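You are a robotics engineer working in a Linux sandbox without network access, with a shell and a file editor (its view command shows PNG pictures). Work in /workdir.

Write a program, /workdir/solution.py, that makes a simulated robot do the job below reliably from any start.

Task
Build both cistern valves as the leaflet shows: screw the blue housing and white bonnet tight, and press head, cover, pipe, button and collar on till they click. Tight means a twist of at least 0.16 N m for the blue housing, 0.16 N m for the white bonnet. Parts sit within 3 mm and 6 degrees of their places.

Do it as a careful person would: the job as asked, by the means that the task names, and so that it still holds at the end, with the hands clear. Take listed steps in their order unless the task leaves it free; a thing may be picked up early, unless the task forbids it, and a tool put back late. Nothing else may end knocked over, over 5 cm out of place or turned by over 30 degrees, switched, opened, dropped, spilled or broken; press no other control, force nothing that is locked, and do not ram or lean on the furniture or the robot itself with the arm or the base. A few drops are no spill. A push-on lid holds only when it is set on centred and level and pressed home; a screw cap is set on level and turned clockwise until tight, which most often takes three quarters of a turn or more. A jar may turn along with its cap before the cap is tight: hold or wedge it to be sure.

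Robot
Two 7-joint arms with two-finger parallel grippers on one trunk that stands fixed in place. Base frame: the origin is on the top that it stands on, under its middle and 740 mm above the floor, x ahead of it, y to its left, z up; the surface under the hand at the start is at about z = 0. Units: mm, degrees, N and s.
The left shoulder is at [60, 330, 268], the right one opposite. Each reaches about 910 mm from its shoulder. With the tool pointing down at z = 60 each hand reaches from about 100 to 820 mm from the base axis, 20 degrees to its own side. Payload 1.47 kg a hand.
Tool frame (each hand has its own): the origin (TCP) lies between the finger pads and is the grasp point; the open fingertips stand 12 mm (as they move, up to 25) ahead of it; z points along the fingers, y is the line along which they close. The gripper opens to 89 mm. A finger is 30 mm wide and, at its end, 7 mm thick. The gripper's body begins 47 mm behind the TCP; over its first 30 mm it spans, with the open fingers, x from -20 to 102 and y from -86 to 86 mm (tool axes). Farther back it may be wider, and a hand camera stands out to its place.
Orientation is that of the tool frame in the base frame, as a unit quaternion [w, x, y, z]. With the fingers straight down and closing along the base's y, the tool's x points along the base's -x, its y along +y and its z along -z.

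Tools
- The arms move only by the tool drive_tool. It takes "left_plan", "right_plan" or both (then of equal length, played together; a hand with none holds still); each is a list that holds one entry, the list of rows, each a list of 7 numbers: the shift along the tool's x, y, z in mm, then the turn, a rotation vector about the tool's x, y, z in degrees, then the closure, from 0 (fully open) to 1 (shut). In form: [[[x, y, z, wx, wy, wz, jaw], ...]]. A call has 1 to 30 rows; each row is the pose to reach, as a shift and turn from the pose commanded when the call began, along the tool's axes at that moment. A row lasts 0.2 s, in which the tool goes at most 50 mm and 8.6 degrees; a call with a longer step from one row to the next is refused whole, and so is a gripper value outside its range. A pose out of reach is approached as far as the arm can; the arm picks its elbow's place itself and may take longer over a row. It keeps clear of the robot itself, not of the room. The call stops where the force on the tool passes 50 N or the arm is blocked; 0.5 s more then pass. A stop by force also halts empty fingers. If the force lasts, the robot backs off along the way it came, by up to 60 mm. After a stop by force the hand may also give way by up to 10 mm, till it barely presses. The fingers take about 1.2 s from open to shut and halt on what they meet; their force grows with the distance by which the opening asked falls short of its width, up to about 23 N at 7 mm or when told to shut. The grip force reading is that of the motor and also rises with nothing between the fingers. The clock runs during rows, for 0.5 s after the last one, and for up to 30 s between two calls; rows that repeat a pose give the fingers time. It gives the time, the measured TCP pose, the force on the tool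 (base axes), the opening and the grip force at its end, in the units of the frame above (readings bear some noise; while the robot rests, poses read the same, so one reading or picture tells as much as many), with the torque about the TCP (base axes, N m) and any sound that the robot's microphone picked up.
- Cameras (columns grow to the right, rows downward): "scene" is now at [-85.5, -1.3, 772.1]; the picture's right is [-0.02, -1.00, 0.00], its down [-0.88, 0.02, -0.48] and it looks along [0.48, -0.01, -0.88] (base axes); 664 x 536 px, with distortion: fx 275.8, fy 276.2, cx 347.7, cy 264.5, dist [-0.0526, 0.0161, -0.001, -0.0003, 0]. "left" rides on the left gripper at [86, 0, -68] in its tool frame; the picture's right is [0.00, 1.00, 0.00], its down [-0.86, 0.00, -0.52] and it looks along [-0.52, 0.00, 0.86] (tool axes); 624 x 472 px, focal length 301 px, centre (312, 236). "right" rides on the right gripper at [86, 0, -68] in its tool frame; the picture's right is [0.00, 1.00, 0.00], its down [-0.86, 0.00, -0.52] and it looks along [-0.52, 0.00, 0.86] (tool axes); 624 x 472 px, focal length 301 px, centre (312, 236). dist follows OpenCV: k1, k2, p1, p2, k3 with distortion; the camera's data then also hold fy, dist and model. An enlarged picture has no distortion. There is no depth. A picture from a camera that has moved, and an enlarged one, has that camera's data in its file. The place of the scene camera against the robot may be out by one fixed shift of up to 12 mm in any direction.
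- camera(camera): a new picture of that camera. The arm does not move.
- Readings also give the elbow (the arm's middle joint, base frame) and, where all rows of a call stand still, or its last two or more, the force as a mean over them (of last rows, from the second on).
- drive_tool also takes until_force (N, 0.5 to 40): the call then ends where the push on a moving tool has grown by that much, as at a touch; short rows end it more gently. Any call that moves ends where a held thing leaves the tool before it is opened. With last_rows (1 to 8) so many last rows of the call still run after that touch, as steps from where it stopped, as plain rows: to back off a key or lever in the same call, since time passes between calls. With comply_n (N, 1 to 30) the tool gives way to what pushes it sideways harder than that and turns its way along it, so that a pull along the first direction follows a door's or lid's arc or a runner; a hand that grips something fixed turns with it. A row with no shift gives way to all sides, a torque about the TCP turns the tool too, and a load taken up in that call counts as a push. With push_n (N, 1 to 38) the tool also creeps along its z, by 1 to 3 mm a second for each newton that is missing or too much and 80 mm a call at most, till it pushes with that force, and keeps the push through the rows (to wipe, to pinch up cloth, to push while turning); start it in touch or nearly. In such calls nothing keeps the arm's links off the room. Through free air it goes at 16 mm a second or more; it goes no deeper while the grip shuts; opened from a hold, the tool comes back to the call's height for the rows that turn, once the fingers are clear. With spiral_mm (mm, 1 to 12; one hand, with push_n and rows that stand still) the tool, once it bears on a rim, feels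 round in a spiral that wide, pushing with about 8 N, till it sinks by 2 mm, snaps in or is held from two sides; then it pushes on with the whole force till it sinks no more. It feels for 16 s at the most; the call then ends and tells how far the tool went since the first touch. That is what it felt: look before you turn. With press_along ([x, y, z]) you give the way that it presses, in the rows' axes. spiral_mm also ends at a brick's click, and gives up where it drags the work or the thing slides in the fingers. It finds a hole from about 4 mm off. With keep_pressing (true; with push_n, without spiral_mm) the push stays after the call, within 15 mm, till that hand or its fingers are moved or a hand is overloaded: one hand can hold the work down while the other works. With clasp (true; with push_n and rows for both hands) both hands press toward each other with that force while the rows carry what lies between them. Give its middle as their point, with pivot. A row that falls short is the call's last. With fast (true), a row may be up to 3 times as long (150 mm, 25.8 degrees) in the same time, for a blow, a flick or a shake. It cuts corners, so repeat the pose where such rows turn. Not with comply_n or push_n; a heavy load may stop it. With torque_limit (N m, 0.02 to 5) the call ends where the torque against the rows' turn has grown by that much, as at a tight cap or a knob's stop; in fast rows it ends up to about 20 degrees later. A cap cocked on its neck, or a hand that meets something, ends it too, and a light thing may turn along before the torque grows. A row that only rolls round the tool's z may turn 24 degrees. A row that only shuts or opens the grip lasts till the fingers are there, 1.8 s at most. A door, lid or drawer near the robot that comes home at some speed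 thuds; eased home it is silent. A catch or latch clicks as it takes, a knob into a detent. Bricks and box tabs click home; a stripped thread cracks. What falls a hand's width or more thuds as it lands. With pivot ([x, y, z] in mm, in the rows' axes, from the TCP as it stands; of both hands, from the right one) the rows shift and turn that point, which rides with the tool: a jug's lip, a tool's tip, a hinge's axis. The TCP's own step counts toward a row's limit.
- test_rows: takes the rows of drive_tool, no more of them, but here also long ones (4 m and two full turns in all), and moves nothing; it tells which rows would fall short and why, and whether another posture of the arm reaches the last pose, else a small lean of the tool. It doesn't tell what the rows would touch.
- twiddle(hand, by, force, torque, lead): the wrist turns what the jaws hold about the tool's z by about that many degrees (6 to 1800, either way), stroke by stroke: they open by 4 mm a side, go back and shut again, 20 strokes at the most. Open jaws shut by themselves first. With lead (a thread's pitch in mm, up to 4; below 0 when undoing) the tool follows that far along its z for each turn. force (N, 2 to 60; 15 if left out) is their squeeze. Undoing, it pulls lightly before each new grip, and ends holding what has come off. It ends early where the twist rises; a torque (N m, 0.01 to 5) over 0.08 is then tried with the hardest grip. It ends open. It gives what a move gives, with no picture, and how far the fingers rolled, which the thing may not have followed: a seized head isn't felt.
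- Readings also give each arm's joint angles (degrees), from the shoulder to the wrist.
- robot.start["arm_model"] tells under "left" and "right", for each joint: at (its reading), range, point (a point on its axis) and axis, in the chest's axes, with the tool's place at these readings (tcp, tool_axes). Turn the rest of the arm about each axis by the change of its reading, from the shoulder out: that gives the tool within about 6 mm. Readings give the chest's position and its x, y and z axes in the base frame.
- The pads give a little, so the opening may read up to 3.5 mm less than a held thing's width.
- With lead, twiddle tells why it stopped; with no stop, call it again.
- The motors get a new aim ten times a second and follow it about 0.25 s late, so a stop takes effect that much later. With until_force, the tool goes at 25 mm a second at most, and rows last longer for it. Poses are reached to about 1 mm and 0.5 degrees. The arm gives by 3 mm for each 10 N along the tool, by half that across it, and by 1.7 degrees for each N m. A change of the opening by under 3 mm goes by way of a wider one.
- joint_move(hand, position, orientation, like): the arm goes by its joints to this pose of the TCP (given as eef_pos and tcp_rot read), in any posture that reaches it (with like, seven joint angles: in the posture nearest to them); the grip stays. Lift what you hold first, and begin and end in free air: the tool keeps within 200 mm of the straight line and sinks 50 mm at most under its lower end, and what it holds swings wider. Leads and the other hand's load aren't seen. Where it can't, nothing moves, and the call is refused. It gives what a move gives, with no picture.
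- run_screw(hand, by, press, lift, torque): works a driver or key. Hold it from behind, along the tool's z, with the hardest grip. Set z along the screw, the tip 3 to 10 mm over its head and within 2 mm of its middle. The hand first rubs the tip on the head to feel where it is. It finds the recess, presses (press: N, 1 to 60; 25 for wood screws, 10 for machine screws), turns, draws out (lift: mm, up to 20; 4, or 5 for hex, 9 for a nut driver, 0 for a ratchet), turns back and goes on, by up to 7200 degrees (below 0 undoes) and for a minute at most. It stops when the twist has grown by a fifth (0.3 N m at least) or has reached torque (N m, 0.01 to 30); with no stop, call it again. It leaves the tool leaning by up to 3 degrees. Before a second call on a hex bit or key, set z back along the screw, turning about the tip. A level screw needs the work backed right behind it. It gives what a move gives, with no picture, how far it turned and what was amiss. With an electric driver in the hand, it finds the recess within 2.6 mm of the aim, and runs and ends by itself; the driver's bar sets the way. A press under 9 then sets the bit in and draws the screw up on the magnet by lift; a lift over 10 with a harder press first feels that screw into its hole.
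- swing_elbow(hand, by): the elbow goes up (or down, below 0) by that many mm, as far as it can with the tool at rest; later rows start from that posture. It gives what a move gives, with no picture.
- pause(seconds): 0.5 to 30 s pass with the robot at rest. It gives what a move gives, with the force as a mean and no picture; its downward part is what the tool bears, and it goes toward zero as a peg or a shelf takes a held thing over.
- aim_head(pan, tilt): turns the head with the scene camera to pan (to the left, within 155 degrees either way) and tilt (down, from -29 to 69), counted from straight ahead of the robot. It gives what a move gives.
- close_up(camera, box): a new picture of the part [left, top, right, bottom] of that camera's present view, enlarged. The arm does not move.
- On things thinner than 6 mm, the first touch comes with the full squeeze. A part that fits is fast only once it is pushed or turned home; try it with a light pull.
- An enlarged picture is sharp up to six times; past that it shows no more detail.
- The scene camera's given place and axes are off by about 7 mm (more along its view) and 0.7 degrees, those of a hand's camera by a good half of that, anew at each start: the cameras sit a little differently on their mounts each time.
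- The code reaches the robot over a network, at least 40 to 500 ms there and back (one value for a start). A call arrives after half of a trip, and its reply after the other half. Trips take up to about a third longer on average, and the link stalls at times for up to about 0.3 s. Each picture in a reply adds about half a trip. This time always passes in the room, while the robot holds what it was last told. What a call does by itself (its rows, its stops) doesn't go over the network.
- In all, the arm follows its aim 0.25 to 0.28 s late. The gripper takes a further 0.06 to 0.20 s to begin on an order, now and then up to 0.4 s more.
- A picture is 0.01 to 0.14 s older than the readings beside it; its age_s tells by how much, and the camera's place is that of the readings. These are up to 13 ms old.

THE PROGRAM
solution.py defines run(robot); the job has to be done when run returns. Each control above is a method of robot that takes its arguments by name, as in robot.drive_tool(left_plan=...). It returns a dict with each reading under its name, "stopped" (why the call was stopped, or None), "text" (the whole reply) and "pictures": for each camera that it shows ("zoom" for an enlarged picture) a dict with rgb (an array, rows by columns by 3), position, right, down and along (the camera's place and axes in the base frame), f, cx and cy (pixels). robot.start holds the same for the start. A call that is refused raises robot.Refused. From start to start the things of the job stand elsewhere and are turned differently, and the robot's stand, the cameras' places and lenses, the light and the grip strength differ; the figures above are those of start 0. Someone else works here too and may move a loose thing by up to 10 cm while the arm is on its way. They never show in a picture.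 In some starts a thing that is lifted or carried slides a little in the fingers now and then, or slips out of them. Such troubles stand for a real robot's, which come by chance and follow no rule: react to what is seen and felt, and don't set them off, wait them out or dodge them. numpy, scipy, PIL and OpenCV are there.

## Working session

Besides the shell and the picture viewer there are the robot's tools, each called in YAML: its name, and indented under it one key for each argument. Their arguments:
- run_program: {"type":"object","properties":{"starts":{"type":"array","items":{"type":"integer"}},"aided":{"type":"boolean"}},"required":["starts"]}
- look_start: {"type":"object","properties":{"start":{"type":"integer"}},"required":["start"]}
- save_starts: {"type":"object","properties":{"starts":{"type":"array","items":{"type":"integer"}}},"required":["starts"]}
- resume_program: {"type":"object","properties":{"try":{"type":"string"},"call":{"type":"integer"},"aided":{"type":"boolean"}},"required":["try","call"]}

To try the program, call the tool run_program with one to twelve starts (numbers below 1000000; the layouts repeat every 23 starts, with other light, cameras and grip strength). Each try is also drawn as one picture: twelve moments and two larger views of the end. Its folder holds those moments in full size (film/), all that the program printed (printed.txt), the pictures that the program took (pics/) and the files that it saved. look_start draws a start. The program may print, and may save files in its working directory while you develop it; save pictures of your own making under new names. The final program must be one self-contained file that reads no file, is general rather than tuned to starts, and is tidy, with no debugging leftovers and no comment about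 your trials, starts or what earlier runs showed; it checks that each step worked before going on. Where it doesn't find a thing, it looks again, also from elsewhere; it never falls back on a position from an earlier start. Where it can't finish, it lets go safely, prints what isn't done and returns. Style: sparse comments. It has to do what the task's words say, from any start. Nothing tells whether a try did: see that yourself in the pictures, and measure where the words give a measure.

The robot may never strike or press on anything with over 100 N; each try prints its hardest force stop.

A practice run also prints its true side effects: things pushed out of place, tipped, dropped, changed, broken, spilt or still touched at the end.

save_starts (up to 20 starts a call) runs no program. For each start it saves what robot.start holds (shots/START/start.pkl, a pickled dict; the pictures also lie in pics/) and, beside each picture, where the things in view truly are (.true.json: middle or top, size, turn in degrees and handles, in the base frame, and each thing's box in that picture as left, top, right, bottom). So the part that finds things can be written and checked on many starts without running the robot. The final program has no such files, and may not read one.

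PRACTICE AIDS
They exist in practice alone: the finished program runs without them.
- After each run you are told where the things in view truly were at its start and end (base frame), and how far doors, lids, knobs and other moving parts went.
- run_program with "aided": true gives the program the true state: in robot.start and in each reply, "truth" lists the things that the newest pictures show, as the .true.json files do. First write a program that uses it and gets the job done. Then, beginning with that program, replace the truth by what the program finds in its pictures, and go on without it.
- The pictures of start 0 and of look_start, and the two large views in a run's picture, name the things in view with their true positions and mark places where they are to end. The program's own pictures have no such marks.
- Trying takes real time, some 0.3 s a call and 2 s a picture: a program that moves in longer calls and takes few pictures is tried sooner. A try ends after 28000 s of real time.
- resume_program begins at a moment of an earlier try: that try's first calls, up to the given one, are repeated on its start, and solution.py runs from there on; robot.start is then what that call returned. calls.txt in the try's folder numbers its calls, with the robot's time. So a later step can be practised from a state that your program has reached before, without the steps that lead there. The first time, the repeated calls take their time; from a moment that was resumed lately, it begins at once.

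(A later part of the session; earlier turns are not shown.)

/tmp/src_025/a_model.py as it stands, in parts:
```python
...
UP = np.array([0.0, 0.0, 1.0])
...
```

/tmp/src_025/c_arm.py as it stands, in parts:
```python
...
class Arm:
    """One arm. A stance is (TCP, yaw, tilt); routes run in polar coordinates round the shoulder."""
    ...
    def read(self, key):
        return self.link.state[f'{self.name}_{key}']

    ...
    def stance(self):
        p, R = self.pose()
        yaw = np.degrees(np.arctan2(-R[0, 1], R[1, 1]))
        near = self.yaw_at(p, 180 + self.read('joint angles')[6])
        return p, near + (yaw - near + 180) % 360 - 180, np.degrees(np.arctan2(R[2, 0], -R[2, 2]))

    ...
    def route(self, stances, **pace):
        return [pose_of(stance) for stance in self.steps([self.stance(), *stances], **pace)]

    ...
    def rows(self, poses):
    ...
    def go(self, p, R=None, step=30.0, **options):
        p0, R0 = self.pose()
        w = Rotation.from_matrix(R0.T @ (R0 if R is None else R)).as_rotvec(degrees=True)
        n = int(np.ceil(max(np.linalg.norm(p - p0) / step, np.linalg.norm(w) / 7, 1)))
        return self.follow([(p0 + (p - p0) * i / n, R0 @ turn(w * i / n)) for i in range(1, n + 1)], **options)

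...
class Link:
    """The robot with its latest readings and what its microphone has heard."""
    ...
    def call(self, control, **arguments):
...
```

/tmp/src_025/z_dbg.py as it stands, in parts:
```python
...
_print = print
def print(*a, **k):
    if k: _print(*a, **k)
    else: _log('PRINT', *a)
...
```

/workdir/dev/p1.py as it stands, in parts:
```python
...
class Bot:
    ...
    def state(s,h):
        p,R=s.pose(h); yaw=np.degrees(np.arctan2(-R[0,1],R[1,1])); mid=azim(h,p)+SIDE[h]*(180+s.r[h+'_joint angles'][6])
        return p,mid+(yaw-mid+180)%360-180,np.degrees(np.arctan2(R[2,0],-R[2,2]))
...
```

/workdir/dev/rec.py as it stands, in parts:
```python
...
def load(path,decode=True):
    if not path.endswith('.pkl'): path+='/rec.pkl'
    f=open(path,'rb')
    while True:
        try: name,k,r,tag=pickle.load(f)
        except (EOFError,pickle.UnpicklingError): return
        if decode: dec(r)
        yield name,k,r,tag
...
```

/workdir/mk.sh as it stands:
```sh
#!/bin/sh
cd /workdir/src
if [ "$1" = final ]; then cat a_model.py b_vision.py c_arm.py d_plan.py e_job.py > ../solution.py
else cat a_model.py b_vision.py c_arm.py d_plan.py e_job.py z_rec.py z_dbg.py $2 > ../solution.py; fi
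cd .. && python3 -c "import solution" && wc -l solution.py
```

```bash
cd /workdir; cat src/b_vision.py | tail -n +331
```

```text
class TopView:
    """The table as a grid, onto which several views are gathered."""
    CELL = 3.0

    def __init__(self, views, known=()):
        self.views = [(view, view.free_pixels(known)) for view in views]
        x, y = np.meshgrid(np.arange(-140, 750, self.CELL), np.arange(-700, 700, self.CELL), indexing='ij')
        self.grid = np.dstack([x, y, 0 * x]).astype(np.float32)

    def mean(self, images, height):
        """The mean over the views of an image of each, at that height over each cell."""
        total, weight = 0, 1.0
        for image, (view, free) in zip(images, self.views):
            layers = sample(np.dstack([np.float32(image * free), free]), view.project(self.grid + height * UP))
            total, weight = total + layers[..., 0], weight + layers[..., 1]
        return total / weight

    def gather(self, colour, height):
        return self.mean([view.likeness(colour) for view, _ in self.views], height)

    def peaks(self, image, spacing, count):
        size = 2 * int(spacing / self.CELL) + 1
        tops = np.argwhere((image == cv2.dilate(image, np.ones((size, size), np.uint8))) & (image > 0.01))
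        return [(image[i, j], self.grid[i, j].astype(float)) for i, j in tops[np.argsort(-image[tuple(tops.T)])[:count]]]

    def blobs(self, shape):
        """The places where a spot of the shape's colour and size stands out most."""
        image = cv2.GaussianBlur(self.gather(shape.colour, 0.7 * shape.height), (0, 0), max(0.7 * shape.radius / self.CELL, 0.8))
        line = np.ones((1, int((3 * shape.radius + shape.height + 20) / self.CELL)), np.uint8)
        image -= np.maximum(*[cv2.morphologyEx(image, cv2.MORPH_OPEN, kernel) for kernel in (line, line.T)])
        return [spot for _, spot in self.peaks(image, max(shape.radius, 15), 12)]

    def rectangle(self, image, size, yaws, border=18.0, open_back=False):
        """The best place for a patch of that size with a different border: (centre, yaw, score)."""
        half = int((np.hypot(*size) / 2 + border) / self.CELL)
        offsets = np.dstack(np.mgrid[-half:half + 1, -half:half + 1]) * self.CELL
        best = None, 0.0, -1.0
        for yaw in yaws:
            local = offsets @ turn(UP * yaw)[:2, :2]
            out = (abs(local) - np.array(size) / 2).max(2)
            inside, around = out < 0, (out >= 0) & (out < border) & ((local[..., 0] < size[0] / 2) | (not open_back))
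            fit = cv2.filter2D(image, -1, inside / inside.sum() - around / around.sum(), borderType=cv2.BORDER_CONSTANT)
            _, score, _, (j, i) = cv2.minMaxLoc(fit)
            if score > best[2]:
                best = self.grid[i, j].astype(float), float(yaw), score
        return best


class Scene:
    """What is known of the table: the fixture, the other fixed things, and the parts."""

    def __init__(self, bases):
        self.cameras = {name: Camera() for name in SIDE}
        self.fixed = [Body(ARM_BASE, base) for base in bases] + [Body(POLE, (0, 0, 0))]
        self.plate, self.rack = None, None
        self.parts, self.first_parts, self.first_views = {}, {}, []

    def post(self, name, plate=None):
        shape, offset = POSTS[name]
        return Body(shape, (plate or self.plate).at(0, offset, PLATE_TOP))

    def fixture(self, plate=None):
        return [plate or self.plate] + [self.post(name, plate) for name in POSTS]

    def home(self, part, height=None):
        return Body(part, self.post(part.post).foot * [1, 1, 0] + UP * (part.seat if height is None else height))

    def things(self, without=None):
        return self.fixture() + self.fixed + [body for part, body in self.parts.items() if part is not without]

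    def with_parts(self, parts):
        scene = copy.copy(self)
        scene.parts = parts
        return scene

    def ceiling(self):
        """The top of all that a hand has to pass over, apart from the leaflet."""
        bodies = [self.post('fill')] + list(self.parts.values())
        return max(body.top for body in bodies)

    def floor(self, point):
        return next((block.size[2] + 0.7 for block in (self.plate, self.rack) if block and block.covers(point)), 0.0)

    def slides(self, plate, views):
        """How far each picture shows the fixture from where it is expected, and the mean fit."""
        fixture, slides, scores = self.fixture(plate), {}, []
        for view in views:
            _, pixels, normals, shares = zip(*[view.edges(thing, fixture) for thing in fixture])
            if min(shares[:3]) > 0.5:
                shifts = shift_grid(14 * view.scale(plate.middle), 1.5, np.eye(2))
                strength = view.strength(np.concatenate(pixels)[::3, None] + shifts, np.concatenate(normals)[::3])
                fit = np.tanh(strength / 0.4).mean(0)
                slides[view] = shifts[fit.argmax()]
                scores.append(fit.max())
        return slides, sum(scores) / (len(scores) + 0.2)

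    def find_fixture(self, views):
        top = TopView(views)
        centre, yaw, _ = top.rectangle(top.gather('neutral', PLATE_TOP), PLATE[:2], range(-90, 90, 5))
        plates = [Block(PLATE, centre, yaw + half) for half in (0, 180)]
        scores = [self.slides(plate, views)[1] for plate in plates]
        self.plate = plates[int(np.argmax(scores))]
        return max(scores) > 0.45

    def calibrate(self, views):
        cameras, slides = list(self.cameras.values()), self.slides(self.plate, views)[0]
        for reach in (3.0, 2.0, 1.2, 0.8):
            bodies = list(self.parts.values())
            groups = [self.fixture()] + [[body] for body in bodies]
            self.plate, *bodies = calibrate(cameras, views, groups, self.things(), reach, slides)
            self.parts, slides = {body.shape: body for body in bodies}, None

    def find_furniture(self, views):
        top = TopView(views, self.things())
        centre, yaw, score = top.rectangle(top.gather('wood', RACK[2]), RACK[:2], range(-90, 90, 5), border=10)
        if score > 0.2:
            self.rack = Block(RACK, centre, yaw)
            self.rack = refine(self.rack, views, self.things(), SLIDE_AND_TURN, (4.0, 2.0))
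            self.fixed.append(self.rack)
        white = top.gather('white', 3) * (top.grid[..., 0] < 720)
        centre, yaw, score = top.rectangle(white, (24, LEAFLET[1]), range(-45, 46, 2), open_back=True)
        if score > 0.35:
            self.fixed.append(Leaflet(centre - 12 * heading(yaw), yaw))

    def judge(self, body, views, enough=0.45):
        """A score of 1 or more means that the pictures show this body."""
        edge, colour, sight = agreement(body, views, self.things(body.shape))
        shiny = body.shape.shiny
        return min(edge / (0.55 if shiny else 0.62), colour / (0.07 if shiny else 0.25), sight / enough)

    def overlapped(self, body):
        """The things that stand where the body would be."""
        skin = body.skin(4.0)
        bodies = [other for other in self.things(body.shape) if isinstance(other, Body) and other.foot[2] < PLATE_TOP - 1]
        found = [other for other in bodies if other.contains(skin, -2)]
        if self.plate.contains(np.r_[skin[skin[:, 2] > PLATE_UNDERSIDE], [body.middle]], -2):
            found.append(self.plate)
        if self.rack and body.shape is not ROD and self.rack.contains(skin, -2):
            found.append(self.rack)
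        return found

    def is_real(self, body, views, enough):
        """Whether the pictures show the body, and better than any loose part that was thought to be there."""
        score = self.judge(body, views, enough)
        return score >= 1 and all(other in self.parts.values() and self.judge(other, views) < 0.85 * score for other in self.overlapped(body))

    def at_rest(self, body):
        """The body in each of its ways of lying flat on what is under it."""
        way = np.degrees(np.arctan2(body.axis[1], body.axis[0])) + 90
        rests = [rest for rest in body.shape.rests() if abs(rest[0] - body.lean) < 25 or abs(rest[0] + body.lean - 180) < 25]
        spot = body.middle * [1, 1, 0] + self.floor(body.middle) * UP
        return [Body.about(body.shape, spot + height * UP, turn(heading(way + 180 * flip) * lean) @ UP)
                for lean, height in rests for flip in range(1 + (1 < lean < 179)) if lean < 135 or not body.shape.reversible]

    def pose_near(self, part, middle, views):
        """How the part lies near that place, or None if the views don't show it."""
        others = self.things(part)
        views = [view for view in views if view.frames(middle)]
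        if len(views) < 2:
            return None
        middle = rough_poses(part, middle, views, 16 + part.span / 3, 1)[0].middle
        free = [refine(body, views, others, FREE, (4.0, 3.0, 2.0, 1.2)) for body in rough_poses(part, middle, views, 8, 10)]
        free = sorted(((evidence(body, views, others), body) for body in free), key=lambda pair: -pair[0])[:4]
        flat = [refine(rest, views, others, SLIDE_AND_TURN, (3.0, 2.0, 1.2)) for _, body in free for rest in self.at_rest(body)]
        for _, body in sorted(free + [(1.2 * evidence(body, views, others), body) for body in flat], key=lambda pair: -pair[0]):
            if body.bottom > -2.5 and self.is_real(body, views, 1.4):
                return Body.about(part, body.middle, -body.axis) if part.reversible and body.lean > 91 else body
        return None

    def standing(self, part, views):
        """Where the views show the part upright on the table or in its rack, as (score, body), the best first."""
        others, found = self.things(part), []
        known = [thing for thing in others if not (isinstance(thing, Block) and part is ROD)]
        shifts = shift_grid(part.radius + 9, 2.0, SHIFT[:2, :3])
        for spot in TopView(views, known).blobs(part):
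            near = sorted((view for view in views if view.frames(spot)), key=lambda view: -view.scale(spot))[:6]
            guess = Body(part, spot + UP * ROD_FOOT * (part is ROD))
            shift, fit = best_shift(guess, near, others, shifts)
            if fit > 0.2:
                body = refine(guess.moved(shift), near, others, SLIDE, (3.0, 2.0, 1.2))
                if self.is_real(body, near, 0.45):
                    edge, colour, sight = agreement(body, near, others)
                    found.append(((edge + 0.4 * colour) * sight / (sight + 0.4), body))
        return sorted(found, key=lambda pair: -pair[0])

    def find_missing(self, views):
        """The plain parts look alike, so they are shared out among the places together."""
        def merit(choice):
            bodies = [body for _, body in choice if body]
            clash = any(apart(a.foot, b.foot) < a.shape.radius + b.shape.radius - 4 for a, b in combinations(bodies, 2))
            return not clash, sum(score for score, _ in choice)

        alike = [[part for part in PARTS if part.plain and (part.radius > 20) == large] for large in (True, False)]
        for group in [[part] for part in PARTS if not part.plain] + alike:
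            options = [self.standing(part, views)[:5] + [(0, None)] for part in group if part not in self.parts]
            self.parts.update({body.shape: body for _, body in max(product(*options), key=merit) if body})

    def remember(self, views):
        self.first_views, self.first_parts = views, dict(self.parts)

    def novelty(self, view, part):
        """Where the picture shows something like the part that the first picture from there did not."""
        first = min(self.first_views, key=lambda old: np.linalg.norm(old.eye - view.eye) + angle(old.R[0], view.R[0]))
        like = (view.texture() if part.shiny else 0.25 + 0.75 * view.likeness(part.colour)) * (1 - view.likeness('table'))
        if part not in self.first_parts or np.linalg.norm(first.eye - view.eye) > 8 or angle(first.R[0], view.R[0]) > 2:
            return like * view.likeness(part.colour) * view.free_pixels(self.things(part))
        hidden = [body for other, body in self.parts.items() if body is not self.first_parts.get(other)]
        hidden += [thing for thing in self.fixed if thing is not self.rack]
        change = np.maximum(view.change_from(first), 1 - view.free_pixels([self.first_parts[part]]))
        return like * change * view.free_pixels(hidden)

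    def sightings(self, part, views):
        """The places where something like the part has turned up, the clearest first."""
        top, images, found = TopView(views), [self.novelty(view, part) for view in views], []
        for height in (5, 20, 35, 50):
            image = cv2.GaussianBlur(top.mean(images, height), (0, 0), max(0.45 * part.span / top.CELL, 1))
            found += [(score, spot + height * UP) for score, spot in top.peaks(image, part.span + 10, 6)]
        return spaced([place for _, place in sorted(found, key=lambda pair: -pair[0])], part.span + 15)

    def candidates(self, part, views):
        """Places worth a close look: what is new, and what may have been taken for another part or overlooked."""
        certain = self.with_parts({other: body for other, body in self.parts.items() if self.is_started(other) or not other.plain})
        new, old = self.sightings(part, views), [body.middle for _, body in certain.standing(part, views)]
        return spaced(new[:1] + old[:1] + new[1:3] + old[1:3] + new[3:6], 12)

    def denies(self, body, view):
        """Whether the picture shows bare table where the body should be."""
        edge, _, sight = agreement(body, [view], self.things(body.shape))
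        if sight < 0.8 or edge > 0.3:
            return False
        skin = body.skin(4.0, 1.5)
        return view.likeness('table', view.project(skin[view.shows(skin, self.things())])).mean() > 0.6

    def confirm(self, body, view):
        """The body as a close picture shows it, or None."""
        others = self.things(body.shape)
        shift, _ = best_shift(body, [view], others, shift_grid(12, 0.8, SHIFT[:2, :3]))
        body = refine(body.moved(shift), [view], others, SLIDE if not 4 < body.lean < 176 else SLIDE_AND_TURN, (1.5, 1.0, 0.7))
        return body if self.judge(body, [view], 0.3) >= 0.85 else None

    def track(self, body, view, tool):
        """A held body's new place if it has slid or swung in the fingers, else None.

        One picture hardly tells shifts along its line of sight, so a slide straight down is favoured."""
        across = tool[:, 1]
        ahead = unit(np.cross(across, UP))
        shifts = np.array([[x, y, z] for x in np.arange(-9, 9.1, 0.75) for y in (-0.6, 0, 0.6) for z in np.arange(-16, 8.1, 0.5)])
        doubt = 0.025 * np.maximum(abs(shifts[:, 0]) - 0.8, 0) + 0.1 * (np.hypot(shifts[:, 0], shifts[:, 2]) > 1.8)
        trials = []
        for swing in range(-20, 21, 5):
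            trial = body.moved(0, across * swing)
            fits = fit_of_shifts(trial, [view], self.things(body.shape), shifts @ [ahead, across, UP])
            fits -= doubt + (0.12 + 0.004 * abs(swing)) * bool(swing)
            x, _, z = shifts[fits.argmax()]
            trials.append((fits.max(), swing, x, z, trial))
        fit, swing, x, z, trial = max(trials, key=lambda trial: trial[0])
        if fit > 0.3 and (swing or np.hypot(x, z) > 1.8):
            return trial.moved(x * (abs(x) > 1.6) * ahead + z * UP)
        return None

    def find_on_post(self, part, views):
        home, others = self.home(part), self.things(part)
        across = shift_grid(2.0, 1.0, SHIFT[:2, :3]) * (1 if len(views) > 1 else 0.5)
        shifts, trials = (across[:, None] + np.arange(-1.5, 2)[:, None] * UP).reshape(-1, 3), []
        for rise in np.arange(0, part.entry - part.seat + 8, 4.0):
            body = home.moved(rise * UP)
            shift, fit = best_shift(body, views, others, shifts)
            trials.append((fit + 0.05 * (rise == 0), body.moved(shift)))
        body = max(trials, key=lambda trial: trial[0])[1]
        if len(views) > 1:
            body = refine(body, views, others, SLIDE if part is SPRING else FREE, (1.5, 1.0, 0.7))
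        if found := self.judge(body, views, 0.3) >= 0.85:
            self.parts[part] = body
        return found

    def is_home(self, part):
        if not self.is_started(part):
            return False
        off = self.parts[part].middle - self.home(part).middle
        return np.hypot(*off[:2]) < 2.4 and abs(off[2]) < (5 if part is SPRING else 2.4)

    def is_started(self, part):
        """Whether the part is on its post and square with it."""
        body = self.parts.get(part)
        return bool(body) and apart(body.middle, self.home(part).foot) < 4 and body.lean < 4.5 and body.foot[2] < part.entry - 3
```

```bash
cd /workdir; cat dev/lg.sh; cat src/z_dbg.py src/z_rec.py; awk '$1>=185 && $1<=225' runs/026_start55/log.txt | cut -c1-260
```

```text
#!/bin/sh
# usage: lg.sh run from [n]
grep -E '^ *[0-9]+ +[0-9]+\.[0-9] ' runs/$1/log.txt | awk -v p="$2" '$0~p{f=1} f' | sed -e 's/[a-z]* joints allow a turn about the tool.s z of: [^]]*]//' -e '/# drive_tool *$/d' -e 's/the commanded pose.*//' -e 's/the force on the tool changed by as much as was asked/UNTIL/' | cut -c1-${4:-210} | head -${3:-60}


def _fmt(x):
    if isinstance(x, Body): return f'<{x.shape.name} {x.foot.round(1).tolist()} lean {x.lean:.1f}>'
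    if isinstance(x, Hold): return f'<hold {x.arm.name} {x.foot.round(1).tolist()} {x.lean:.1f}>'
    if isinstance(x, Move): return f'<move {_fmt(x.hold)} {_fmt(x.stance)} open {x.opening} c{len(x.climb or [])}>'
    if isinstance(x, (Part, Arm)): return x.name
    if isinstance(x, np.ndarray): return str(x.round(1).tolist()) if x.size < 7 else 'arr'
    if isinstance(x, (float, np.floating)): return f'{x:.2f}'
    if isinstance(x, (tuple, list)): return '(' + ' '.join(_fmt(y) for y in x) + ')' if len(x) < 5 else f'[{len(x)}]'
    if isinstance(x, (View, Planner)): return '.'
    return str(x)
_TN = {'seal':'black flush seal','piston':'white piston','yellow':'yellow float','teal':'teal float','diaphragm':'red diaphragm','strainer':'brass strainer','housing':'blue housing','head':'grey valve head','button':'chrome push button','collar':'button collar','bonnet':'white bonnet','cover':'green cover','pipe':'purple refill pipe','spring':'button spring','rod':'orange push rod'}
_S = dict(depth=0, rec=None, job=None, out=None)
def _log(*a):
    if _S['out']: print(f"{_S['rec'].n:4d} {_S['job'].link.state['time_s']:6.1f}" + ' ' * _S['depth'], *a, file=_S['out'], flush=True)
def _truth(part):
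    t = _S['rec'].truth.get(_TN[part.name.split()[0]])
    return '' if not t else f" TRUE {t['centre'][:2]} z{t['foot_top_z']} tilt {t['tilt']}"
def _wrap(cls, name, before=False):
    f = getattr(cls, name)
    def g(self, *a, **k):
        if before: _log('>', name, *map(_fmt, a))
        _S['depth'] += 1; t = _time.time()
        try: r = f(self, *a, **k)
        except Setback as e:
            _S['depth'] -= 1; _log('!', name, e); raise
        except Exception:
            import traceback; _S['depth'] -= 1; _log('Error', traceback.format_exc()); _print('BUG'); raise
        _S['depth'] -= 1; extra = ''; job = _S['job']
        if name in ('confirm', 'track'):
            extra = ' ag' + _fmt(agreement(r or a[0], [a[1]], self.things(a[0].shape) if name == 'confirm' else [])) + _truth(a[0].shape); a = a[:1]
        if name in ('pose_near', 'candidates'): extra = _truth(a[0]) + (_fmt(r[:4]) if name == 'candidates' else '')
        if name == 'examine': extra = _fmt(job.scene.parts.get(a[0])) + _truth(a[0])
        if name == 'lowered': extra = str([round(a[1].body(pose_of(s)).bottom) for s in r]); a = ()
        if name == 'standing': extra = _truth(a[0])
        if name in ('find_on_post',):
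            b = self.parts.get(a[0]); extra = (_fmt(b) + ' ag' + _fmt(agreement(b, a[1], self.things(a[0]))) if b else '') + _truth(a[0])
        if name in ('press', 'lower', 'pick', 'tighten', 'click') and job.hold:
            arm = job.hold.arm; extra = f"{_fmt(job.hold.body())} F{arm.read('contact_force')} w{arm.width} g{arm.read('grip_force')}"
        if name == 'calibrate': extra = ' '.join(str(c.mount.round(2).tolist()) for c in self.cameras.values()) + _fmt(self.plate.middle) + _fmt(self.plate.yaw)
        if name in ('picking', 'placing'): extra = f'refusals {len(self.refusals)}'
        if not before or extra or r is not None: _log('<' if before else '=', name, *([] if before else map(_fmt, a)), *([k] if k and name == 'press' else []), '->', _fmt(r), extra, f'({_time.time() - t:.0f}s)' if _time.time() - t > 3 else '')
        return r
    setattr(cls, name, g)
for _n in 'step search examine drag pick set_down fit tighten recover circle survey'.split(): _wrap(Job, _n, True)
for _n in 'press lower click'.split(): _wrap(Job, _n)
for _n in 'standing candidates find_on_post confirm track calibrate find_fixture'.split(): _wrap(Scene, _n)
for _n in 'picking placing dragging lowered'.split(): _wrap(Planner, _n)
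_wrap(Arm, 'straighten')
_call = Link.call
def _call2(self, control, **k):
    if _S['out'] and _time.time() - _S['rec'].t0 > _S.get('cap', 3000): raise SystemExit('dev time cap')
    r = _call(self, control, **k)
    if _S['out']:
        lines = [l for l in r['text'].split('\n') if not l.startswith(('left_', 'right_', 'chest', 'head', 'time_s', 'taken', 'stops so far')) and 'every row is in' not in l and 'joints allow' not in l]
        if lines and control not in ('camera', 'close_up'): _log('#', control, ' | '.join(lines)[:260])
    return r
Link.call = _call2
_print = print
def print(*a, **k):
    if k: _print(*a, **k)
    else: _log('PRINT', *a)
def run(robot):
    rec = Recorder(robot); job = Job(rec); _S.update(rec=rec, job=job, out=open('log.txt', 'w'))
    try: job.run()
    except BaseException:
        import traceback; _log(traceback.format_exc()); _print('CRASH')
    _log('END', [p.name for p in job.undone()], f'real {_time.time() - rec.t0:.0f}'); _print(len(job.undone()), 'undone')


import pickle as _pickle, time as _time
class Recorder:
    def __init__(s, robot):
        s._r = robot; s.start = robot.start; s.Refused = robot.Refused; s.tag = ''; s.truth = {}; s.t0 = _time.time()
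        s._f = open('rec.pkl', 'wb'); s._put('start', {}, robot.start); s.n = 0
    def _put(s, name, k, r):
        for t in r.get('truth') or []: s.truth[t['name']] = dict(t, when=r.get('time_s'))
        r = dict(r)
        if r.get('pictures'):
            r['pictures'] = {c: dict(p, rgb=cv2.imencode('.png', p['rgb'])[1].tobytes()) for c, p in r['pictures'].items()}
        _pickle.dump((name, k, r, s.tag), s._f); s._f.flush()
    def __getattr__(s, name):
        def f(**k):
            s.n += 1
            try: r = getattr(s._r, name)(**k)
            except s.Refused as e:
                s._put(name, k, {'refused': str(e)}); print('   [refused]', name, e); raise
            s._put(name, k, r); return r
        return f
 185  261.4   = confirm <yellow float [365.9, 531.0, 0.0] lean 0.0> -> <yellow float [365.9, 531.6, 0.0] lean 0.0>  ag(0.90 0.44 1.00) TRUE [366.0, 532.0] z[0.0, 30.0] tilt 0 
 189  267.1  < pick -> None <yellow float [365.4, 531.1, 0.0] lean 0.1> F[-0.6, -0.4, 0.3] w42.7 g27.5 (7s)
 189  267.1  > fit (([369.7, 527.8, 75.4] 139.99 -12.00) ([369.7, 527.8, 222.9] 139.99 -12.00))
 190  267.1   = placing <hold left [3.5, -0.0, 40.3] -11.7> post -> <move <hold left [3.5, -0.0, 40.3] -11.7> ([247.3, 204.8, 101.2] 119.99 -11.69) open 59 c2> refusals 0 
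 190  267.1   = lowered -> [20] [18, 27, 27, 27, 27, 27, 27, 51, 63, 63, 63, 87, 87, 135, 171, 171, 171, 171, 171, 162] 
 193  272.7   = track <yellow float [245.1, 206.9, 161.5] lean 0.3> -> None  ag(0.75 0.57 1.00) TRUE [245.0, 207.0] z[161.0, 192.0] tilt 1 
 195  278.5   = lower 61.00 -> None <yellow float [245.2, 209.6, 61.2] lean 0.3> F[0.2, 0.0, -1.2] w42.7 g27.4 (4s)
 198  281.0   = find_on_post yellow float (.) -> True <yellow float [245.5, 208.9, 61.5] lean 0.0> ag(0.89 0.73 0.80) TRUE [245.0, 210.0] z[61.0, 91.0] tilt 0 
 198  281.0 > step bonnet
 202  291.2   = straighten -> None  
 204  291.2   = placing <hold right [0.0, 0.0, 33.9] 0.0> post -> <move <hold right [0.0, 0.0, 33.9] 0.0> ([244.9, 103.9, 166.9] -40.01 0.00) open 58 c2> refusals 0 
 204  291.2  = picking <bonnet [173.7, -175.8, 0.0] lean 0.0> post -> <move <hold right [0.0, 0.0, 33.9] 0.0> ([173.7, -175.8, 33.9] -60.01 0.00) open 58 c4> refusals 0 (8s)
 204  291.2  > pick <move <hold right [0.0, 0.0, 33.9] 0.0> ([173.7, -175.8, 33.9] -60.01 0.00) open 58 c4> .
 207  297.1   = confirm <bonnet [173.7, -175.8, 0.0] lean 0.0> -> <bonnet [174.4, -175.2, 0.0] lean 0.0>  ag(0.88 0.85 1.00) TRUE [175.0, -174.0] z[0.0, 46.0] tilt 0 
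 208  298.6   # drive_tool right hand out of reach, approached as far as the arm can: row 1 (row 1: the arm would meet the robot's body; short by 18.0 mm and 0.0 degrees)
 209  299.5   # drive_tool right hand out of reach, approached as far as the arm can: row 1 (row 1: the arm would meet the robot's body; short by 22.0 mm and 0.0 degrees)
 210  300.4   # drive_tool right hand out of reach, approached as far as the arm can: row 1 (row 1: the arm would meet the robot's body; short by 24.0 mm and 0.0 degrees)
 211  302.1  ! pick the bonnet has left the fingers
 211  302.1 ! step the bonnet has left the fingers
 211  302.1 PRINT Setback: the bonnet has left the fingers
 211  302.1 > recover
 215  306.8 > step bonnet
 215  306.8  > search bonnet
 215  306.8   > survey [6]
```

```bash
cd /workdir; awk '$1>=211 && $1<=480' runs/026_start55/log.txt | grep -v -E 'standing|survey|= placing|lowered' | cut -c1-240 | head -90
```

```text
 211  302.1  ! pick the bonnet has left the fingers
 211  302.1 ! step the bonnet has left the fingers
 211  302.1 PRINT Setback: the bonnet has left the fingers
 211  302.1 > recover
 215  306.8 > step bonnet
 215  306.8  > search bonnet
 255  365.6   = find_on_post bonnet [12] -> False  TRUE [175.0, -174.0] z[0.0, 46.0] tilt 0 
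 255  365.6   = candidates bonnet [12] -> [6]  TRUE [175.0, -174.0] z[0.0, 46.0] tilt 0([175.0, -175.0, 35.0] [280.0, 122.0, 35.0] [274.0, 218.0, 5.0] [508.0, -700.0, 50.0]) 
 255  365.6   > examine bonnet [175.0, -175.0, 35.0]
 255  365.6    > circle right [175.0, -175.0, 35.0] 207.50 arr
 264  379.1    < circle -> (. . .)  (11s)
 264  379.1   < examine -> True <bonnet [174.6, -175.6, 0.0] lean 0.0> TRUE [175.0, -174.0] z[0.0, 46.0] tilt 0 (13s)
 264  379.1 > step bonnet
 266  379.1  = picking <bonnet [174.6, -175.6, 0.0] lean 0.0> post -> <move <hold right [0.0, 0.0, 33.9] 0.0> ([174.6, -175.6, 33.9] -40.01 0.00) open 58 c4> refusals 1 
 266  379.1  > pick <move <hold right [0.0, 0.0, 33.9] 0.0> ([174.6, -175.6, 33.9] -40.01 0.00) open 58 c4> .
 269  386.3   = confirm <bonnet [174.6, -175.6, 0.0] lean 0.0> -> <bonnet [174.5, -175.3, 0.0] lean 0.0>  ag(0.85 0.90 1.00) TRUE [175.0, -174.0] z[0.0, 46.0] tilt 0 
 270  387.9   # drive_tool right hand out of reach, approached as far as the arm can: row 1 (row 1: the arm would meet the robot's body; short by 16.0 mm and 0.0 degrees)
 271  388.7   # drive_tool right hand out of reach, approached as far as the arm can: row 1 (row 1: the arm would meet the robot's body; short by 22.0 mm and 0.0 degrees)
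 272  389.6   # drive_tool right hand out of reach, approached as far as the arm can: row 1 (row 1: the arm would meet the robot's body; short by 23.0 mm and 0.0 degrees)
 273  391.3  ! pick the bonnet has left the fingers
 273  391.3 ! step the bonnet has left the fingers
 273  391.3 PRINT Setback: the bonnet has left the fingers
 273  391.3 > recover
 277  396.1 > step bonnet
 277  396.1  > search bonnet
 317  455.5   = find_on_post bonnet [12] -> False  TRUE [175.0, -174.0] z[0.0, 46.0] tilt 0 
 317  455.5   = candidates bonnet [12] -> [6]  TRUE [175.0, -174.0] z[0.0, 46.0] tilt 0([175.0, -175.0, 35.0] [271.0, 134.0, 5.0] [-140.0, 341.0, 50.0] [274.0, 233.0, 20.0]) 
 317  455.5   > examine bonnet [175.0, -175.0, 35.0]
 317  455.5    > circle right [175.0, -175.0, 35.0] 207.50 arr
 326  469.5    < circle -> (. . .)  (12s)
 326  469.5   < examine -> True <bonnet [174.4, -175.6, 0.0] lean 0.0> TRUE [175.0, -174.0] z[0.0, 46.0] tilt 0 (15s)
 326  469.5 > step bonnet
 328  469.5  = picking <bonnet [174.4, -175.6, 0.0] lean 0.0> post -> <move <hold right [0.0, 0.0, 33.9] 0.0> ([174.4, -175.6, 33.9] -80.01 0.00) open 58 c4> refusals 2 
 328  469.5  > pick <move <hold right [0.0, 0.0, 33.9] 0.0> ([174.4, -175.6, 33.9] -80.01 0.00) open 58 c4> .
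 331  478.7   = confirm <bonnet [174.4, -175.6, 0.0] lean 0.0> -> <bonnet [174.6, -175.0, 0.0] lean 0.0>  ag(0.87 0.78 1.00) TRUE [175.0, -174.0] z[0.0, 46.0] tilt 0 
 332  480.3   # drive_tool right hand out of reach, approached as far as the arm can: row 1 (row 1: the arm would meet the robot's body; short by 20.0 mm and 0.0 degrees)
 333  481.2   # drive_tool right hand out of reach, approached as far as the arm can: row 1 (row 1: the arm would meet the robot's body; short by 25.0 mm and 0.0 degrees)
 334  482.1   # drive_tool right hand out of reach, approached as far as the arm can: row 1 (row 1: the arm would meet the robot's body; short by 26.0 mm and 0.0 degrees)
 335  483.8  ! pick the bonnet has left the fingers
 335  483.8 ! step the bonnet has left the fingers
 335  483.8 PRINT Setback: the bonnet has left the fingers
 335  483.8 > recover
 339  488.4 > step bonnet
 339  488.4  > search bonnet
 379  543.9   = find_on_post bonnet [12] -> False  TRUE [175.0, -174.0] z[0.0, 46.0] tilt 0 
 379  543.9   = candidates bonnet [12] -> [6]  TRUE [175.0, -174.0] z[0.0, 46.0] tilt 0([175.0, -175.0, 35.0] [274.0, 131.0, 20.0] [-140.0, 341.0, 50.0] [277.0, 230.0, 20.0]) 
 379  543.9   > examine bonnet [175.0, -175.0, 35.0]
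 379  543.9    > circle right [175.0, -175.0, 35.0] 207.50 arr
 388  559.0    < circle -> (. . .)  (12s)
 388  559.0   < examine -> True <bonnet [174.6, -175.6, 0.0] lean 0.0> TRUE [175.0, -174.0] z[0.0, 46.0] tilt 0 (15s)
 388  559.0 > step bonnet
 390  559.0  = picking <bonnet [174.6, -175.6, 0.0] lean 0.0> post -> <move <hold right [0.0, 0.0, 33.9] 0.0> ([174.6, -175.6, 33.9] -20.01 0.00) open 58 c4> refusals 3 (3s)
 390  559.0  > pick <move <hold right [0.0, 0.0, 33.9] 0.0> ([174.6, -175.6, 33.9] -20.01 0.00) open 58 c4> .
 393  566.7   = confirm <bonnet [174.6, -175.6, 0.0] lean 0.0> -> <bonnet [174.5, -175.5, 0.0] lean 0.0>  ag(0.85 0.91 1.00) TRUE [175.0, -174.0] z[0.0, 46.0] tilt 0 
 397  573.5  < pick -> None <bonnet [174.4, -175.8, 0.0] lean 0.1> F[-0.2, -0.1, 0.6] w41.6 g27.1 (8s)
 397  573.5  > fit (([174.6, -175.6, 85.0] -20.01 0.00) ([174.6, -175.6, 85.0] -20.01 0.00) ([209.2, -155.6, 85.0] -20.01 0.00) ([209.2, -155.6, 216.4] -20.01 0.00))
 401  578.2   = track <bonnet [243.4, 104.2, 179.7] lean 0.1> -> None  ag(0.65 0.62 1.00) TRUE [243.0, 104.0] z[179.0, 225.0] tilt 0 
 404  582.2    # drive_tool stopped in row 5 (right hand): the force on the tool changed by as much as was asked; the commanded pose now lies on the row's line, as far along as the tool got
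 405  583.7    = press 5 -> None <bonnet [246.0, 104.7, 152.4] lean 0.2> F[-0.2, -0.9, 4.2] w41.6 g27.0 
 406  583.7    = track <bonnet [246.0, 104.7, 152.4] lean 0.2> -> None  ag(0.63 0.61 1.00) TRUE [246.0, 105.0] z[152.0, 198.0] tilt 0 
 407  587.6     # drive_tool the right tool went since the first touch: [-0.8, -0.2, -10.0] | stopped in row 1 (right hand): it sank and bears again, or is held from two sides; the commanded pose is now the measured one
 407  587.6    = press 7 {'rows': 1, 'spiral_mm': 3} -> None <bonnet [245.5, 104.7, 142.5] lean 0.2> F[-1.0, 0.0, -0.1] w41.6 g26.8 (4s)
 407  587.6   = lower 142.00 -> None <bonnet [245.5, 104.7, 142.5] lean 0.2> F[-1.0, 0.0, -0.1] w41.6 g26.8 (9s)
 407  587.6   > tighten
 408  630.3    # twiddle fingers rolled: 720.0 | strokes: 5
 409  667.2    # twiddle fingers rolled: 341.0 | strokes: 4 | stopped: the twist at the wrist rose to the torque asked for
 409  667.2   < tighten -> None <bonnet [244.8, 105.0, 133.7] lean 1.0> F[0.4, -0.6, 0.0] w62.0 g0.1 (64s)
 412  669.3   = find_on_post bonnet (.) -> True <bonnet [244.4, 103.9, 132.5] lean 0.0> ag(0.86 0.49 1.00) TRUE [245.0, 105.0] z[133.0, 179.0] tilt 0 
 412  669.3 > step housing
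 414  678.8   = straighten -> None  
 416  678.8  = picking <housing [390.2, 233.1, 0.0] lean 0.0> post -> <move <hold left [0.0, 0.0, 108.8] 0.0> ([390.2, 233.1, 108.8] 89.99 0.00) open 72 c2> refusals 0 (7s)
 416  678.8  > pick <move <hold left [0.0, 0.0, 108.8] 0.0> ([390.2, 233.1, 108.8] 89.99 0.00) open 72 c2> .
 419  683.0   = confirm <housing [390.2, 233.1, 0.0] lean 0.0> -> <housing [390.2, 233.4, 0.0] lean 0.0>  ag(0.90 0.78 1.00) TRUE [390.0, 234.0] z[0.0, 118.0] tilt 0 
 423  688.8  < pick -> None <housing [390.8, 233.4, 0.0] lean 0.4> F[-0.4, 0.1, 0.1] w55.5 g27.2 (7s)
 423  688.8  > fit (([390.2, 233.1, 157.5] 89.99 0.00) ([390.2, 233.1, 311.1] 89.99 0.00))
 427  692.0   = track <housing [244.1, 209.7, 162.3] lean 0.4> -> None  ag(0.84 0.77 1.00) TRUE [244.0, 211.0] z[162.0, 281.0] tilt 1 
 429  699.1    # drive_tool stopped in row 22 (left hand): the force on the tool changed by as much as was asked; the commanded pose now lies on the row's line, as far along as the tool got
 429  699.1   = lower 39.00 -> None <housing [245.3, 209.0, 39.3] lean 0.3> F[-0.9, -0.5, -0.2] w55.5 g27.4 (5s)
 429  699.1   > tighten
 430  750.1    # twiddle fingers rolled: 720.0 | strokes: 6
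 431  786.0    # twiddle fingers rolled: 334.0 | strokes: 5 | stopped: the twist at the wrist rose to the torque asked for
 431  786.0   < tighten -> None <housing [245.7, 210.4, 31.5] lean 0.9> F[0.0, -0.2, 0.5] w68.6 g0.0 (64s)
 434  788.5   = find_on_post housing (.) -> True <housing [245.0, 208.9, 30.5] lean 0.0> ag(0.89 0.80 1.00) TRUE [245.0, 210.0] z[30.0, 148.0] tilt 0 
 434  788.5 > step cover
 438  797.0   = straighten -> None  
 440  797.0  = picking <cover [335.8, -239.2, 0.0] lean 0.0> post -> <move <hold right [0.0, 0.0, 27.3] 0.0> ([335.8, -239.2, 27.3] -90.01 0.00) open 54 c2> refusals 0 (5s)
 440  797.0  > pick <move <hold right [0.0, 0.0, 27.3] 0.0> ([335.8, -239.2, 27.3] -90.01 0.00) open 54 c2> .
 443  801.3   = confirm <cover [335.8, -239.2, 0.0] lean 0.0> -> <cover [337.0, -238.0, 0.0] lean 0.0>  ag(0.86 0.70 1.00) TRUE [337.0, -238.0] z[0.0, 18.0] tilt 0 
 447  807.0  < pick -> None <cover [336.5, -238.0, -0.0] lean 0.1> F[-0.5, 0.4, 3.2] w38.0 g27.5 (6s)
 447  807.0  > fit (([335.8, -239.2, 62.3] -90.01 0.00) ([335.8, -239.2, 229.6] -90.01 0.00))
```

```bash
cd /workdir; cat > /tmp/j.py <<'E'
import pickle,sys
f=open(f'runs/{sys.argv[1]}/rec.pkl','rb'); a,b=int(sys.argv[2]),int(sys.argv[3]); i=0
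while True:
    try: name,k,r,_=pickle.load(f)
    except EOFError: break
    if a<=i<=b:
        h=sys.argv[4]
        print(i,name,r.get(h+'_eef_pos'),r.get(h+'_joint angles'),r.get(h+'_elbow'),r.get(h+'_gripper_width'), r.get('text','').split('\n')[0][:150] if name=='test_rows' else '')
    i+=1
E
python3 /tmp/j.py 026_start55 198 214 right; grep -l "would meet the robot" runs/0*/log.txt | while read f; do echo $f $(grep -c "drive_tool.*would meet the robot" $f); done
```

```text
198 close_up None None None None 
199 test_rows None None None None every row is in reach
200 drive_tool [304.1, -621.2, 340.4] [-28.3, -20.5, -17.8, 118.0, -6.1, 81.4, -54.2] [3.8, -318.4, 559.4] 88.6 
201 drive_tool [304.1, -621.2, 340.4] [-28.3, -20.5, -17.9, 118.0, -6.1, 81.4, -54.2] [3.8, -318.4, 559.4] 88.6 
202 joint_move [304.1, -621.2, 340.4] [-28.3, -20.5, -17.9, 118.0, -6.1, 81.4, -54.2] [3.8, -318.4, 559.4] 88.6 
203 test_rows None None None None every row is in reach
204 test_rows None None None None every row is in reach
205 drive_tool [173.6, -175.8, 83.5] [37.6, -54.0, 25.3, 180.8, 25.5, 53.2, -82.9] [-119.0, -440.5, 477.9] 58.1 
206 camera None None None None 
207 close_up None None None None 
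208 drive_tool [173.5, -175.8, 83.5] [37.5, -53.9, 25.2, 180.7, 25.5, 53.2, -83.0] [-122.1, -437.4, 477.5] 58.1 
209 drive_tool [173.5, -175.8, 83.5] [37.5, -53.9, 25.2, 180.7, 25.5, 53.2, -83.0] [-122.1, -437.4, 477.5] 58.1 
210 drive_tool [173.5, -175.8, 83.5] [37.5, -53.9, 25.2, 180.7, 25.5, 53.2, -83.0] [-122.1, -437.4, 477.5] 58.1 
211 drive_tool [173.5, -175.8, 83.4] [37.5, -53.9, 25.2, 180.7, 25.5, 53.2, -83.0] [-122.1, -437.4, 477.5] 0.0 
212 drive_tool [173.5, -175.8, 83.5] [37.5, -53.9, 25.2, 180.7, 25.5, 53.2, -83.0] [-122.1, -437.4, 477.5] 0.0 
213 drive_tool [173.5, -175.8, 83.4] [37.5, -53.8, 25.2, 180.7, 25.5, 53.2, -83.0] [-122.1, -437.4, 477.5] 52.4 
214 test_rows None None None None every row is in reach
runs/018_start3/log.txt 2
runs/020_start15/log.txt 0
runs/020_start9/log.txt 0
runs/021_start17/log.txt 0
runs/021_start19/log.txt 0
runs/021_start33/log.txt 1
runs/023_start28/log.txt 0
runs/026_start51/log.txt 0
runs/026_start55/log.txt 9
```

```bash
cd /workdir; cat src/x_probe.py; sed -n 200,212p runs/026_start55/calls.txt | cut -c1-150; cat > src/x_probe.py <<'E'


def run(robot):
    link = Link(robot); arm = Arm(link, 'right')
    p, yaw, tilt = arm.stance()
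    goal = (np.array([p[0], p[1], 33.9]), yaw, tilt)
    def t(tag):
        r = link.call('test_rows', right_plan=[arm.rows(arm.route([goal], step=10))])
        _print(tag, arm.read('joint angles'), arm.read('elbow'), arm.read('eef_pos'), r['text'][:300].replace('\n', ' | '))
        r = link.call('test_rows', right_plan=[arm.rows(arm.route([goal], step=60))])
        _print('   coarse', r['text'][:300].replace('\n', ' | '))
    t('start')
    r = link.call('swing_elbow', hand='right', by=100); _print(r['text'][:200].replace('\n', ' | ')); t('up')
    arm.go(goal[0] + 30 * UP); _print(link.state['text'][:200].replace('\n', ' | '), arm.read('eef_pos'))
    arm.go(goal[0] + 60 * UP)
    r = link.call('swing_elbow', hand='right', by=-60); _print(r['text'][:200].replace('\n', ' | ')); t('down')
    arm.go(goal[0] + 30 * UP); _print(link.state['text'][:200].replace('\n', ' | '), arm.read('eef_pos'))
E
./mk.sh dev x_probe.py
```

```text
def run(robot):
    link = Link(robot); arm = Arm(link, 'right'); arm.jaw = 1.0
    p = np.array([295.0, -170.0, 45.0]); arm.travel(arm.over((p, -270.0, 0.0), 260), 0)
    for options in (dict(push_n=3, until_force=8), dict(push_n=3, comply_n=5)):
        arm.go(p); arm.go(p - 28 * UP, step=4, until_force=3)
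        try: arm.go(arm.pose()[0] + [0, 38, 0], step=4, **options)
        except Setback as e: _print(e)
        _print(options, arm.pose()[0], arm.read('contact_force'), link.state['text'][-300:])
        arm.go(arm.pose()[0] + [0, -8, 5])
200 283.4 s drive_tool
201 288.3 s drive_tool
202 291.2 s joint_move
203 291.5 s test_rows
204 291.7 s test_rows
205 297.1 s drive_tool
206 297.2 s camera
207 297.6 s close_up
208 298.6 s drive_tool
209 299.5 s drive_tool
210 300.4 s drive_tool
211 302.1 s drive_tool
212 303.4 s drive_tool
2013 solution.py
```

resume_program:
  try: "026_start55"
  call: 205

```text
start 55: the program ran to its end; ended at 304 s after 12 calls; force stops 0; side effects: none; picture: runs/027_start55/film.png
truly, at the start (base frame, mm): black flush seal middle [353.0, 339.0, 5.0], turned -67.0 degrees; white piston middle [213.0, 371.0, 44.0], turned 42.0 degrees; yellow float middle [366.0, 532.0, 15.0], turned -155.0 degrees; orange push rod middle [370.0, 78.0, 59.0], turned -90.0 degrees; button spring middle [183.0, 289.0, 11.0], turned -22.0 degrees; teal float middle [374.0, -107.0, 23.0], turned -21.0 degrees; brass strainer middle [269.0, 19.0, 17.0], turned 70.0 degrees; red diaphragm middle [165.0, 245.0, 5.0], turned 151.0 degrees; blue housing middle [390.0, 234.0, 59.0], turned -53.0 degrees; grey valve head middle [453.0, 17.0, 15.0], turned 125.0 degrees; chrome push button middle [263.0, 602.0, 9.0], turned 11.0 degrees; button collar middle [271.0, 472.0, 21.0], turned -38.0 degrees; white bonnet middle [175.0, -174.0, 23.0], turned 4.0 degrees; green cover middle [337.0, -238.0, 9.0], turned 92.0 degrees; purple refill pipe middle [174.0, 54.0, 30.0], turned -46.0 degrees; leaflet middle [629.0, 123.0, 133.0],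 turned -89.0 degrees
truly, at the end (base frame, mm): black flush seal middle [245.0, 210.0, 51.0], turned -148.0 degrees; white piston middle [246.0, 210.0, 99.0], turned -61.0 degrees; yellow float middle [245.0, 210.0, 76.0], turned -174.0 degrees; orange push rod middle [370.0, 78.0, 59.0], turned -90.0 degrees; button spring middle [183.0, 289.0, 11.0], turned -22.0 degrees; teal float middle [245.0, 104.0, 83.0], turned -21.0 degrees; brass strainer middle [245.0, 105.0, 142.0], turned 41.0 degrees; red diaphragm middle [245.0, 104.0, 150.0], turned -149.0 degrees; blue housing middle [390.0, 234.0, 59.0], turned -53.0 degrees; grey valve head middle [453.0, 17.0, 15.0], turned 125.0 degrees; chrome push button middle [263.0, 602.0, 9.0], turned 11.0 degrees; button collar middle [271.0, 472.0, 21.0], turned -38.0 degrees; white bonnet middle [175.0, -174.0, 23.0], turned 4.0 degrees; green cover middle [337.0, -238.0, 9.0], turned 92.0 degrees; purple refill pipe middle [174.0, 54.0, 30.0], turned -46.0 degrees
start [37.6, -54.0, 25.3, 180.8, 25.5, 53.2, -82.9] [-118.0, -437.1, 478.3] [173.6, -176.0, 83.5] right hand would fall short: row 1, 2, 3, 4, 5 (row 1: the arm would meet the robot's body; short by 9.0 mm and 0.0 degrees; another posture of the arm reaches the last pose)
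   coarse right hand would fall short: row 1 (row 1: the arm would meet the robot's body; short by 49.0 mm and 0.0 degrees; another posture of the arm reaches the last pose)
time_s: 298.8 | left_eef_pos: [306.2, 620.9, 341.6] | left_tcp_rot: [-0.002, 0.996, -0.086, 0.001] | left_contact_force: [-0.3, 0.1, 0.5] | left_torque: [-0.02, -0.01, -0.01] | left_gripper_width: 58.6 | left_gri
up [41.2, -52.7, 19.6, 181.0, 19.9, 51.8, -79.3] [-106.0, -451.6, 487.5] [173.7, -175.9, 83.4] right hand would fall short: row 1, 2, 3, 4, 5 (row 1: the arm would meet the robot's body; short by 6.0 mm and 0.0 degrees; another posture of the arm reaches the last pose)
   coarse right hand would fall short: row 1 (row 1: the arm would meet the robot's body; short by 45.0 mm and 0.0 degrees; another posture of the arm reaches the last pose)
time_s: 300.0 | left_eef_pos: [306.2, 620.9, 341.6] | left_tcp_rot: [-0.002, 0.996, -0.086, 0.001] | left_contact_force: [0.2, 0.2, -0.2] | left_torque: [-0.01, -0.02, 0.02] | left_gripper_width: 58.6 | left_grip [173.8, -175.1, 80.1]
time_s: 302.9 | left_eef_pos: [306.2, 620.9, 341.6] | left_tcp_rot: [-0.002, 0.996, -0.086, 0.001] | left_contact_force: [0.8, 0.2, 0.6] | left_torque: [-0.03, -0.02, 0.01] | left_gripper_width: 58.6 | left_grip_
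down [88.8, -67.7, -47.2, 177.4, -46.4, 69.4, -33.3] [94.4, -588.4, 414.3] [172.2, -176.3, 95.2] every row is in reach
   coarse every row is in reach
time_s: 304.4 | left_eef_pos: [306.2, 620.8, 341.7] | left_tcp_rot: [-0.002, 0.996, -0.086, 0.001] | left_contact_force: [0.1, 0.0, 0.5] | left_torque: [-0.01, -0.01, 0.0] | left_gripper_width: 58.6 | left_grip_f [175.7, -176.8, 63.9]
```

```bash
cd /workdir; for r in 018_start3 021_start33; do grep -B4 -A4 "drive_tool.*would meet the robot" runs/$r/log.txt | cut -c1-220; echo; done; grep -h -o "out of reach, approached.*" runs/02[0-6]*/log.txt | sed 's/[0-9.]\+/N/g' | sort | uniq -c
```

```text
  92  182.2    # test_rows right hand would fall short: row 7, 8, 9, 10, 11, 12, 13, 14, 15 (row 7: the arm would meet the robot's body; short by 22.0 mm and 3.0 degrees; another posture of the arm reaches the last pose)
  93  182.2    # test_rows right hand would fall short: row 7, 8, 9, 10, 11, 12, 13, 14, 15 (row 7: the arm would meet the robot's body; short by 10.0 mm and 3.0 degrees; another posture of the arm reaches the last pose)
  94  182.2    # test_rows right hand would fall short: row 7, 8, 9, 10, 11, 12, 13, 14, 15 (row 7: the arm would meet the robot's body; short by 37.0 mm and 13.0 degrees; another posture of the arm reaches the last pose
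  95  182.2   = placing <hold right [5.7, -0.0, 47.4] -12.0> post -> <move post <hold right [5.7, -0.0, 47.4] -12.0> ([191.5, 51.8, 107.5] 40.70 -11.97) open 70> refusals 4 (7s)
  96  187.7   # drive_tool right hand out of reach, approached as far as the arm can: row 10 (row 10: the arm would meet the robot's body; short by 8.0 mm and 3.0 degrees) | right joints allow a turn about the tool's z o
  96  187.7  ! fit the right arm fell short
  96  187.7  PRINT the right arm fell short; trying again
  96  187.7  > recover
  97  189.3   # drive_tool right joints allow a turn about the tool's z of: [0.0, -150.0]
--
 104  189.3     # test_rows right hand would fall short: row 1 (row 1: the arm would meet the robot's body; short by 46.0 mm and 10.0 degrees; another posture of the arm reaches the last pose)
 105  189.3     # test_rows right hand would fall short: row 1 (row 1: the arm would meet the robot's body; short by 49.0 mm and 10.0 degrees; another posture of the arm reaches the last pose)
 106  189.3     # test_rows right hand would fall short: row 1 (row 1: the arm would meet the robot's body; short by 46.0 mm and 10.0 degrees; another posture of the arm reaches the last pose)
 107  189.3    = placing <hold right [5.7, -0.0, 47.4] -12.0> stand -> <move stand <hold right [5.7, -0.0, 47.4] -12.0> ([372.5, -416.5, 47.5] -126.19 -11.97) open 70> refusals 9 (8s)
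 108  195.3    # drive_tool right hand out of reach, approached as far as the arm can: row 1 (row 1: the arm would meet the robot's body; short by 32.0 mm and 7.0 degrees) | right joints allow a turn about the tool's z o
 108  195.3   ! set_down the right arm fell short
 108  195.3   > set_down lie
 108  195.3    = placing <hold right [5.7, -0.0, 47.4] -12.0> lie -> None refusals 0 
 108  195.3   ! set_down the teal float cannot be put down from this grip

 486  809.7   = placing <hold right [0.0, 0.0, 26.6] 0.0> post -> <move <hold right [0.0, 0.0, 26.6] 0.0> ([294.6, -145.1, 171.6] -70.07 0.00) open 41 c2> refusals 1 
 486  809.7  = picking <diaphragm [125.7, -164.8, 0.0] lean 0.0> post -> <move <hold right [0.0, 0.0, 26.6] 0.0> ([125.7, -164.8, 26.6] -20.07 0.00) open 41 c4> refusals 1 (5s)
 486  809.7  > pick <move <hold right [0.0, 0.0, 26.6] 0.0> ([125.7, -164.8, 26.6] -20.07 0.00) open 41 c4> .
 489  818.8   = confirm <diaphragm [125.7, -164.8, 0.0] lean 0.0> -> <diaphragm [126.1, -165.5, 0.0] lean 0.0>  ag(0.92 0.77 1.00) TRUE [126.0, -165.0] z[0.0, 9.0] tilt 0 
 491  822.7   # drive_tool right hand out of reach, approached as far as the arm can: row 1 (row 1: the arm would meet the robot's body; short by 10.0 mm and 0.0 degrees)
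 493  825.4  < pick -> None <diaphragm [126.5, -164.4, 0.0] lean 0.2> F[-0.1, 0.2, 0.6] w24.9 g27.7 (8s)
 493  825.4  > fit (([125.7, -164.8, 61.6] -20.07 0.00) ([125.7, -164.8, 86.6] -20.07 0.00) ([150.7, -121.5, 86.6] -20.07 0.00) ([150.7, -121.5, 209.1] -20.07 0.00))
 494  825.4   = placing <hold right [-0.1, -0.0, 27.0] -0.1> post -> <move <hold right [-0.1, -0.0, 27.0] -0.1> ([294.5, -144.9, 172.0] -70.07 -0.07) open 41 c2> refusals 0 
 494  825.4   = lowered -> [12] [17, 60, 60, 60, 62, 62, 86, 158, 182, 182, 183, 179] 

     10 out of reach, approached as far as the arm can: row N (row N: the arm would meet the robot's body; short by N mm and N degrees)
```

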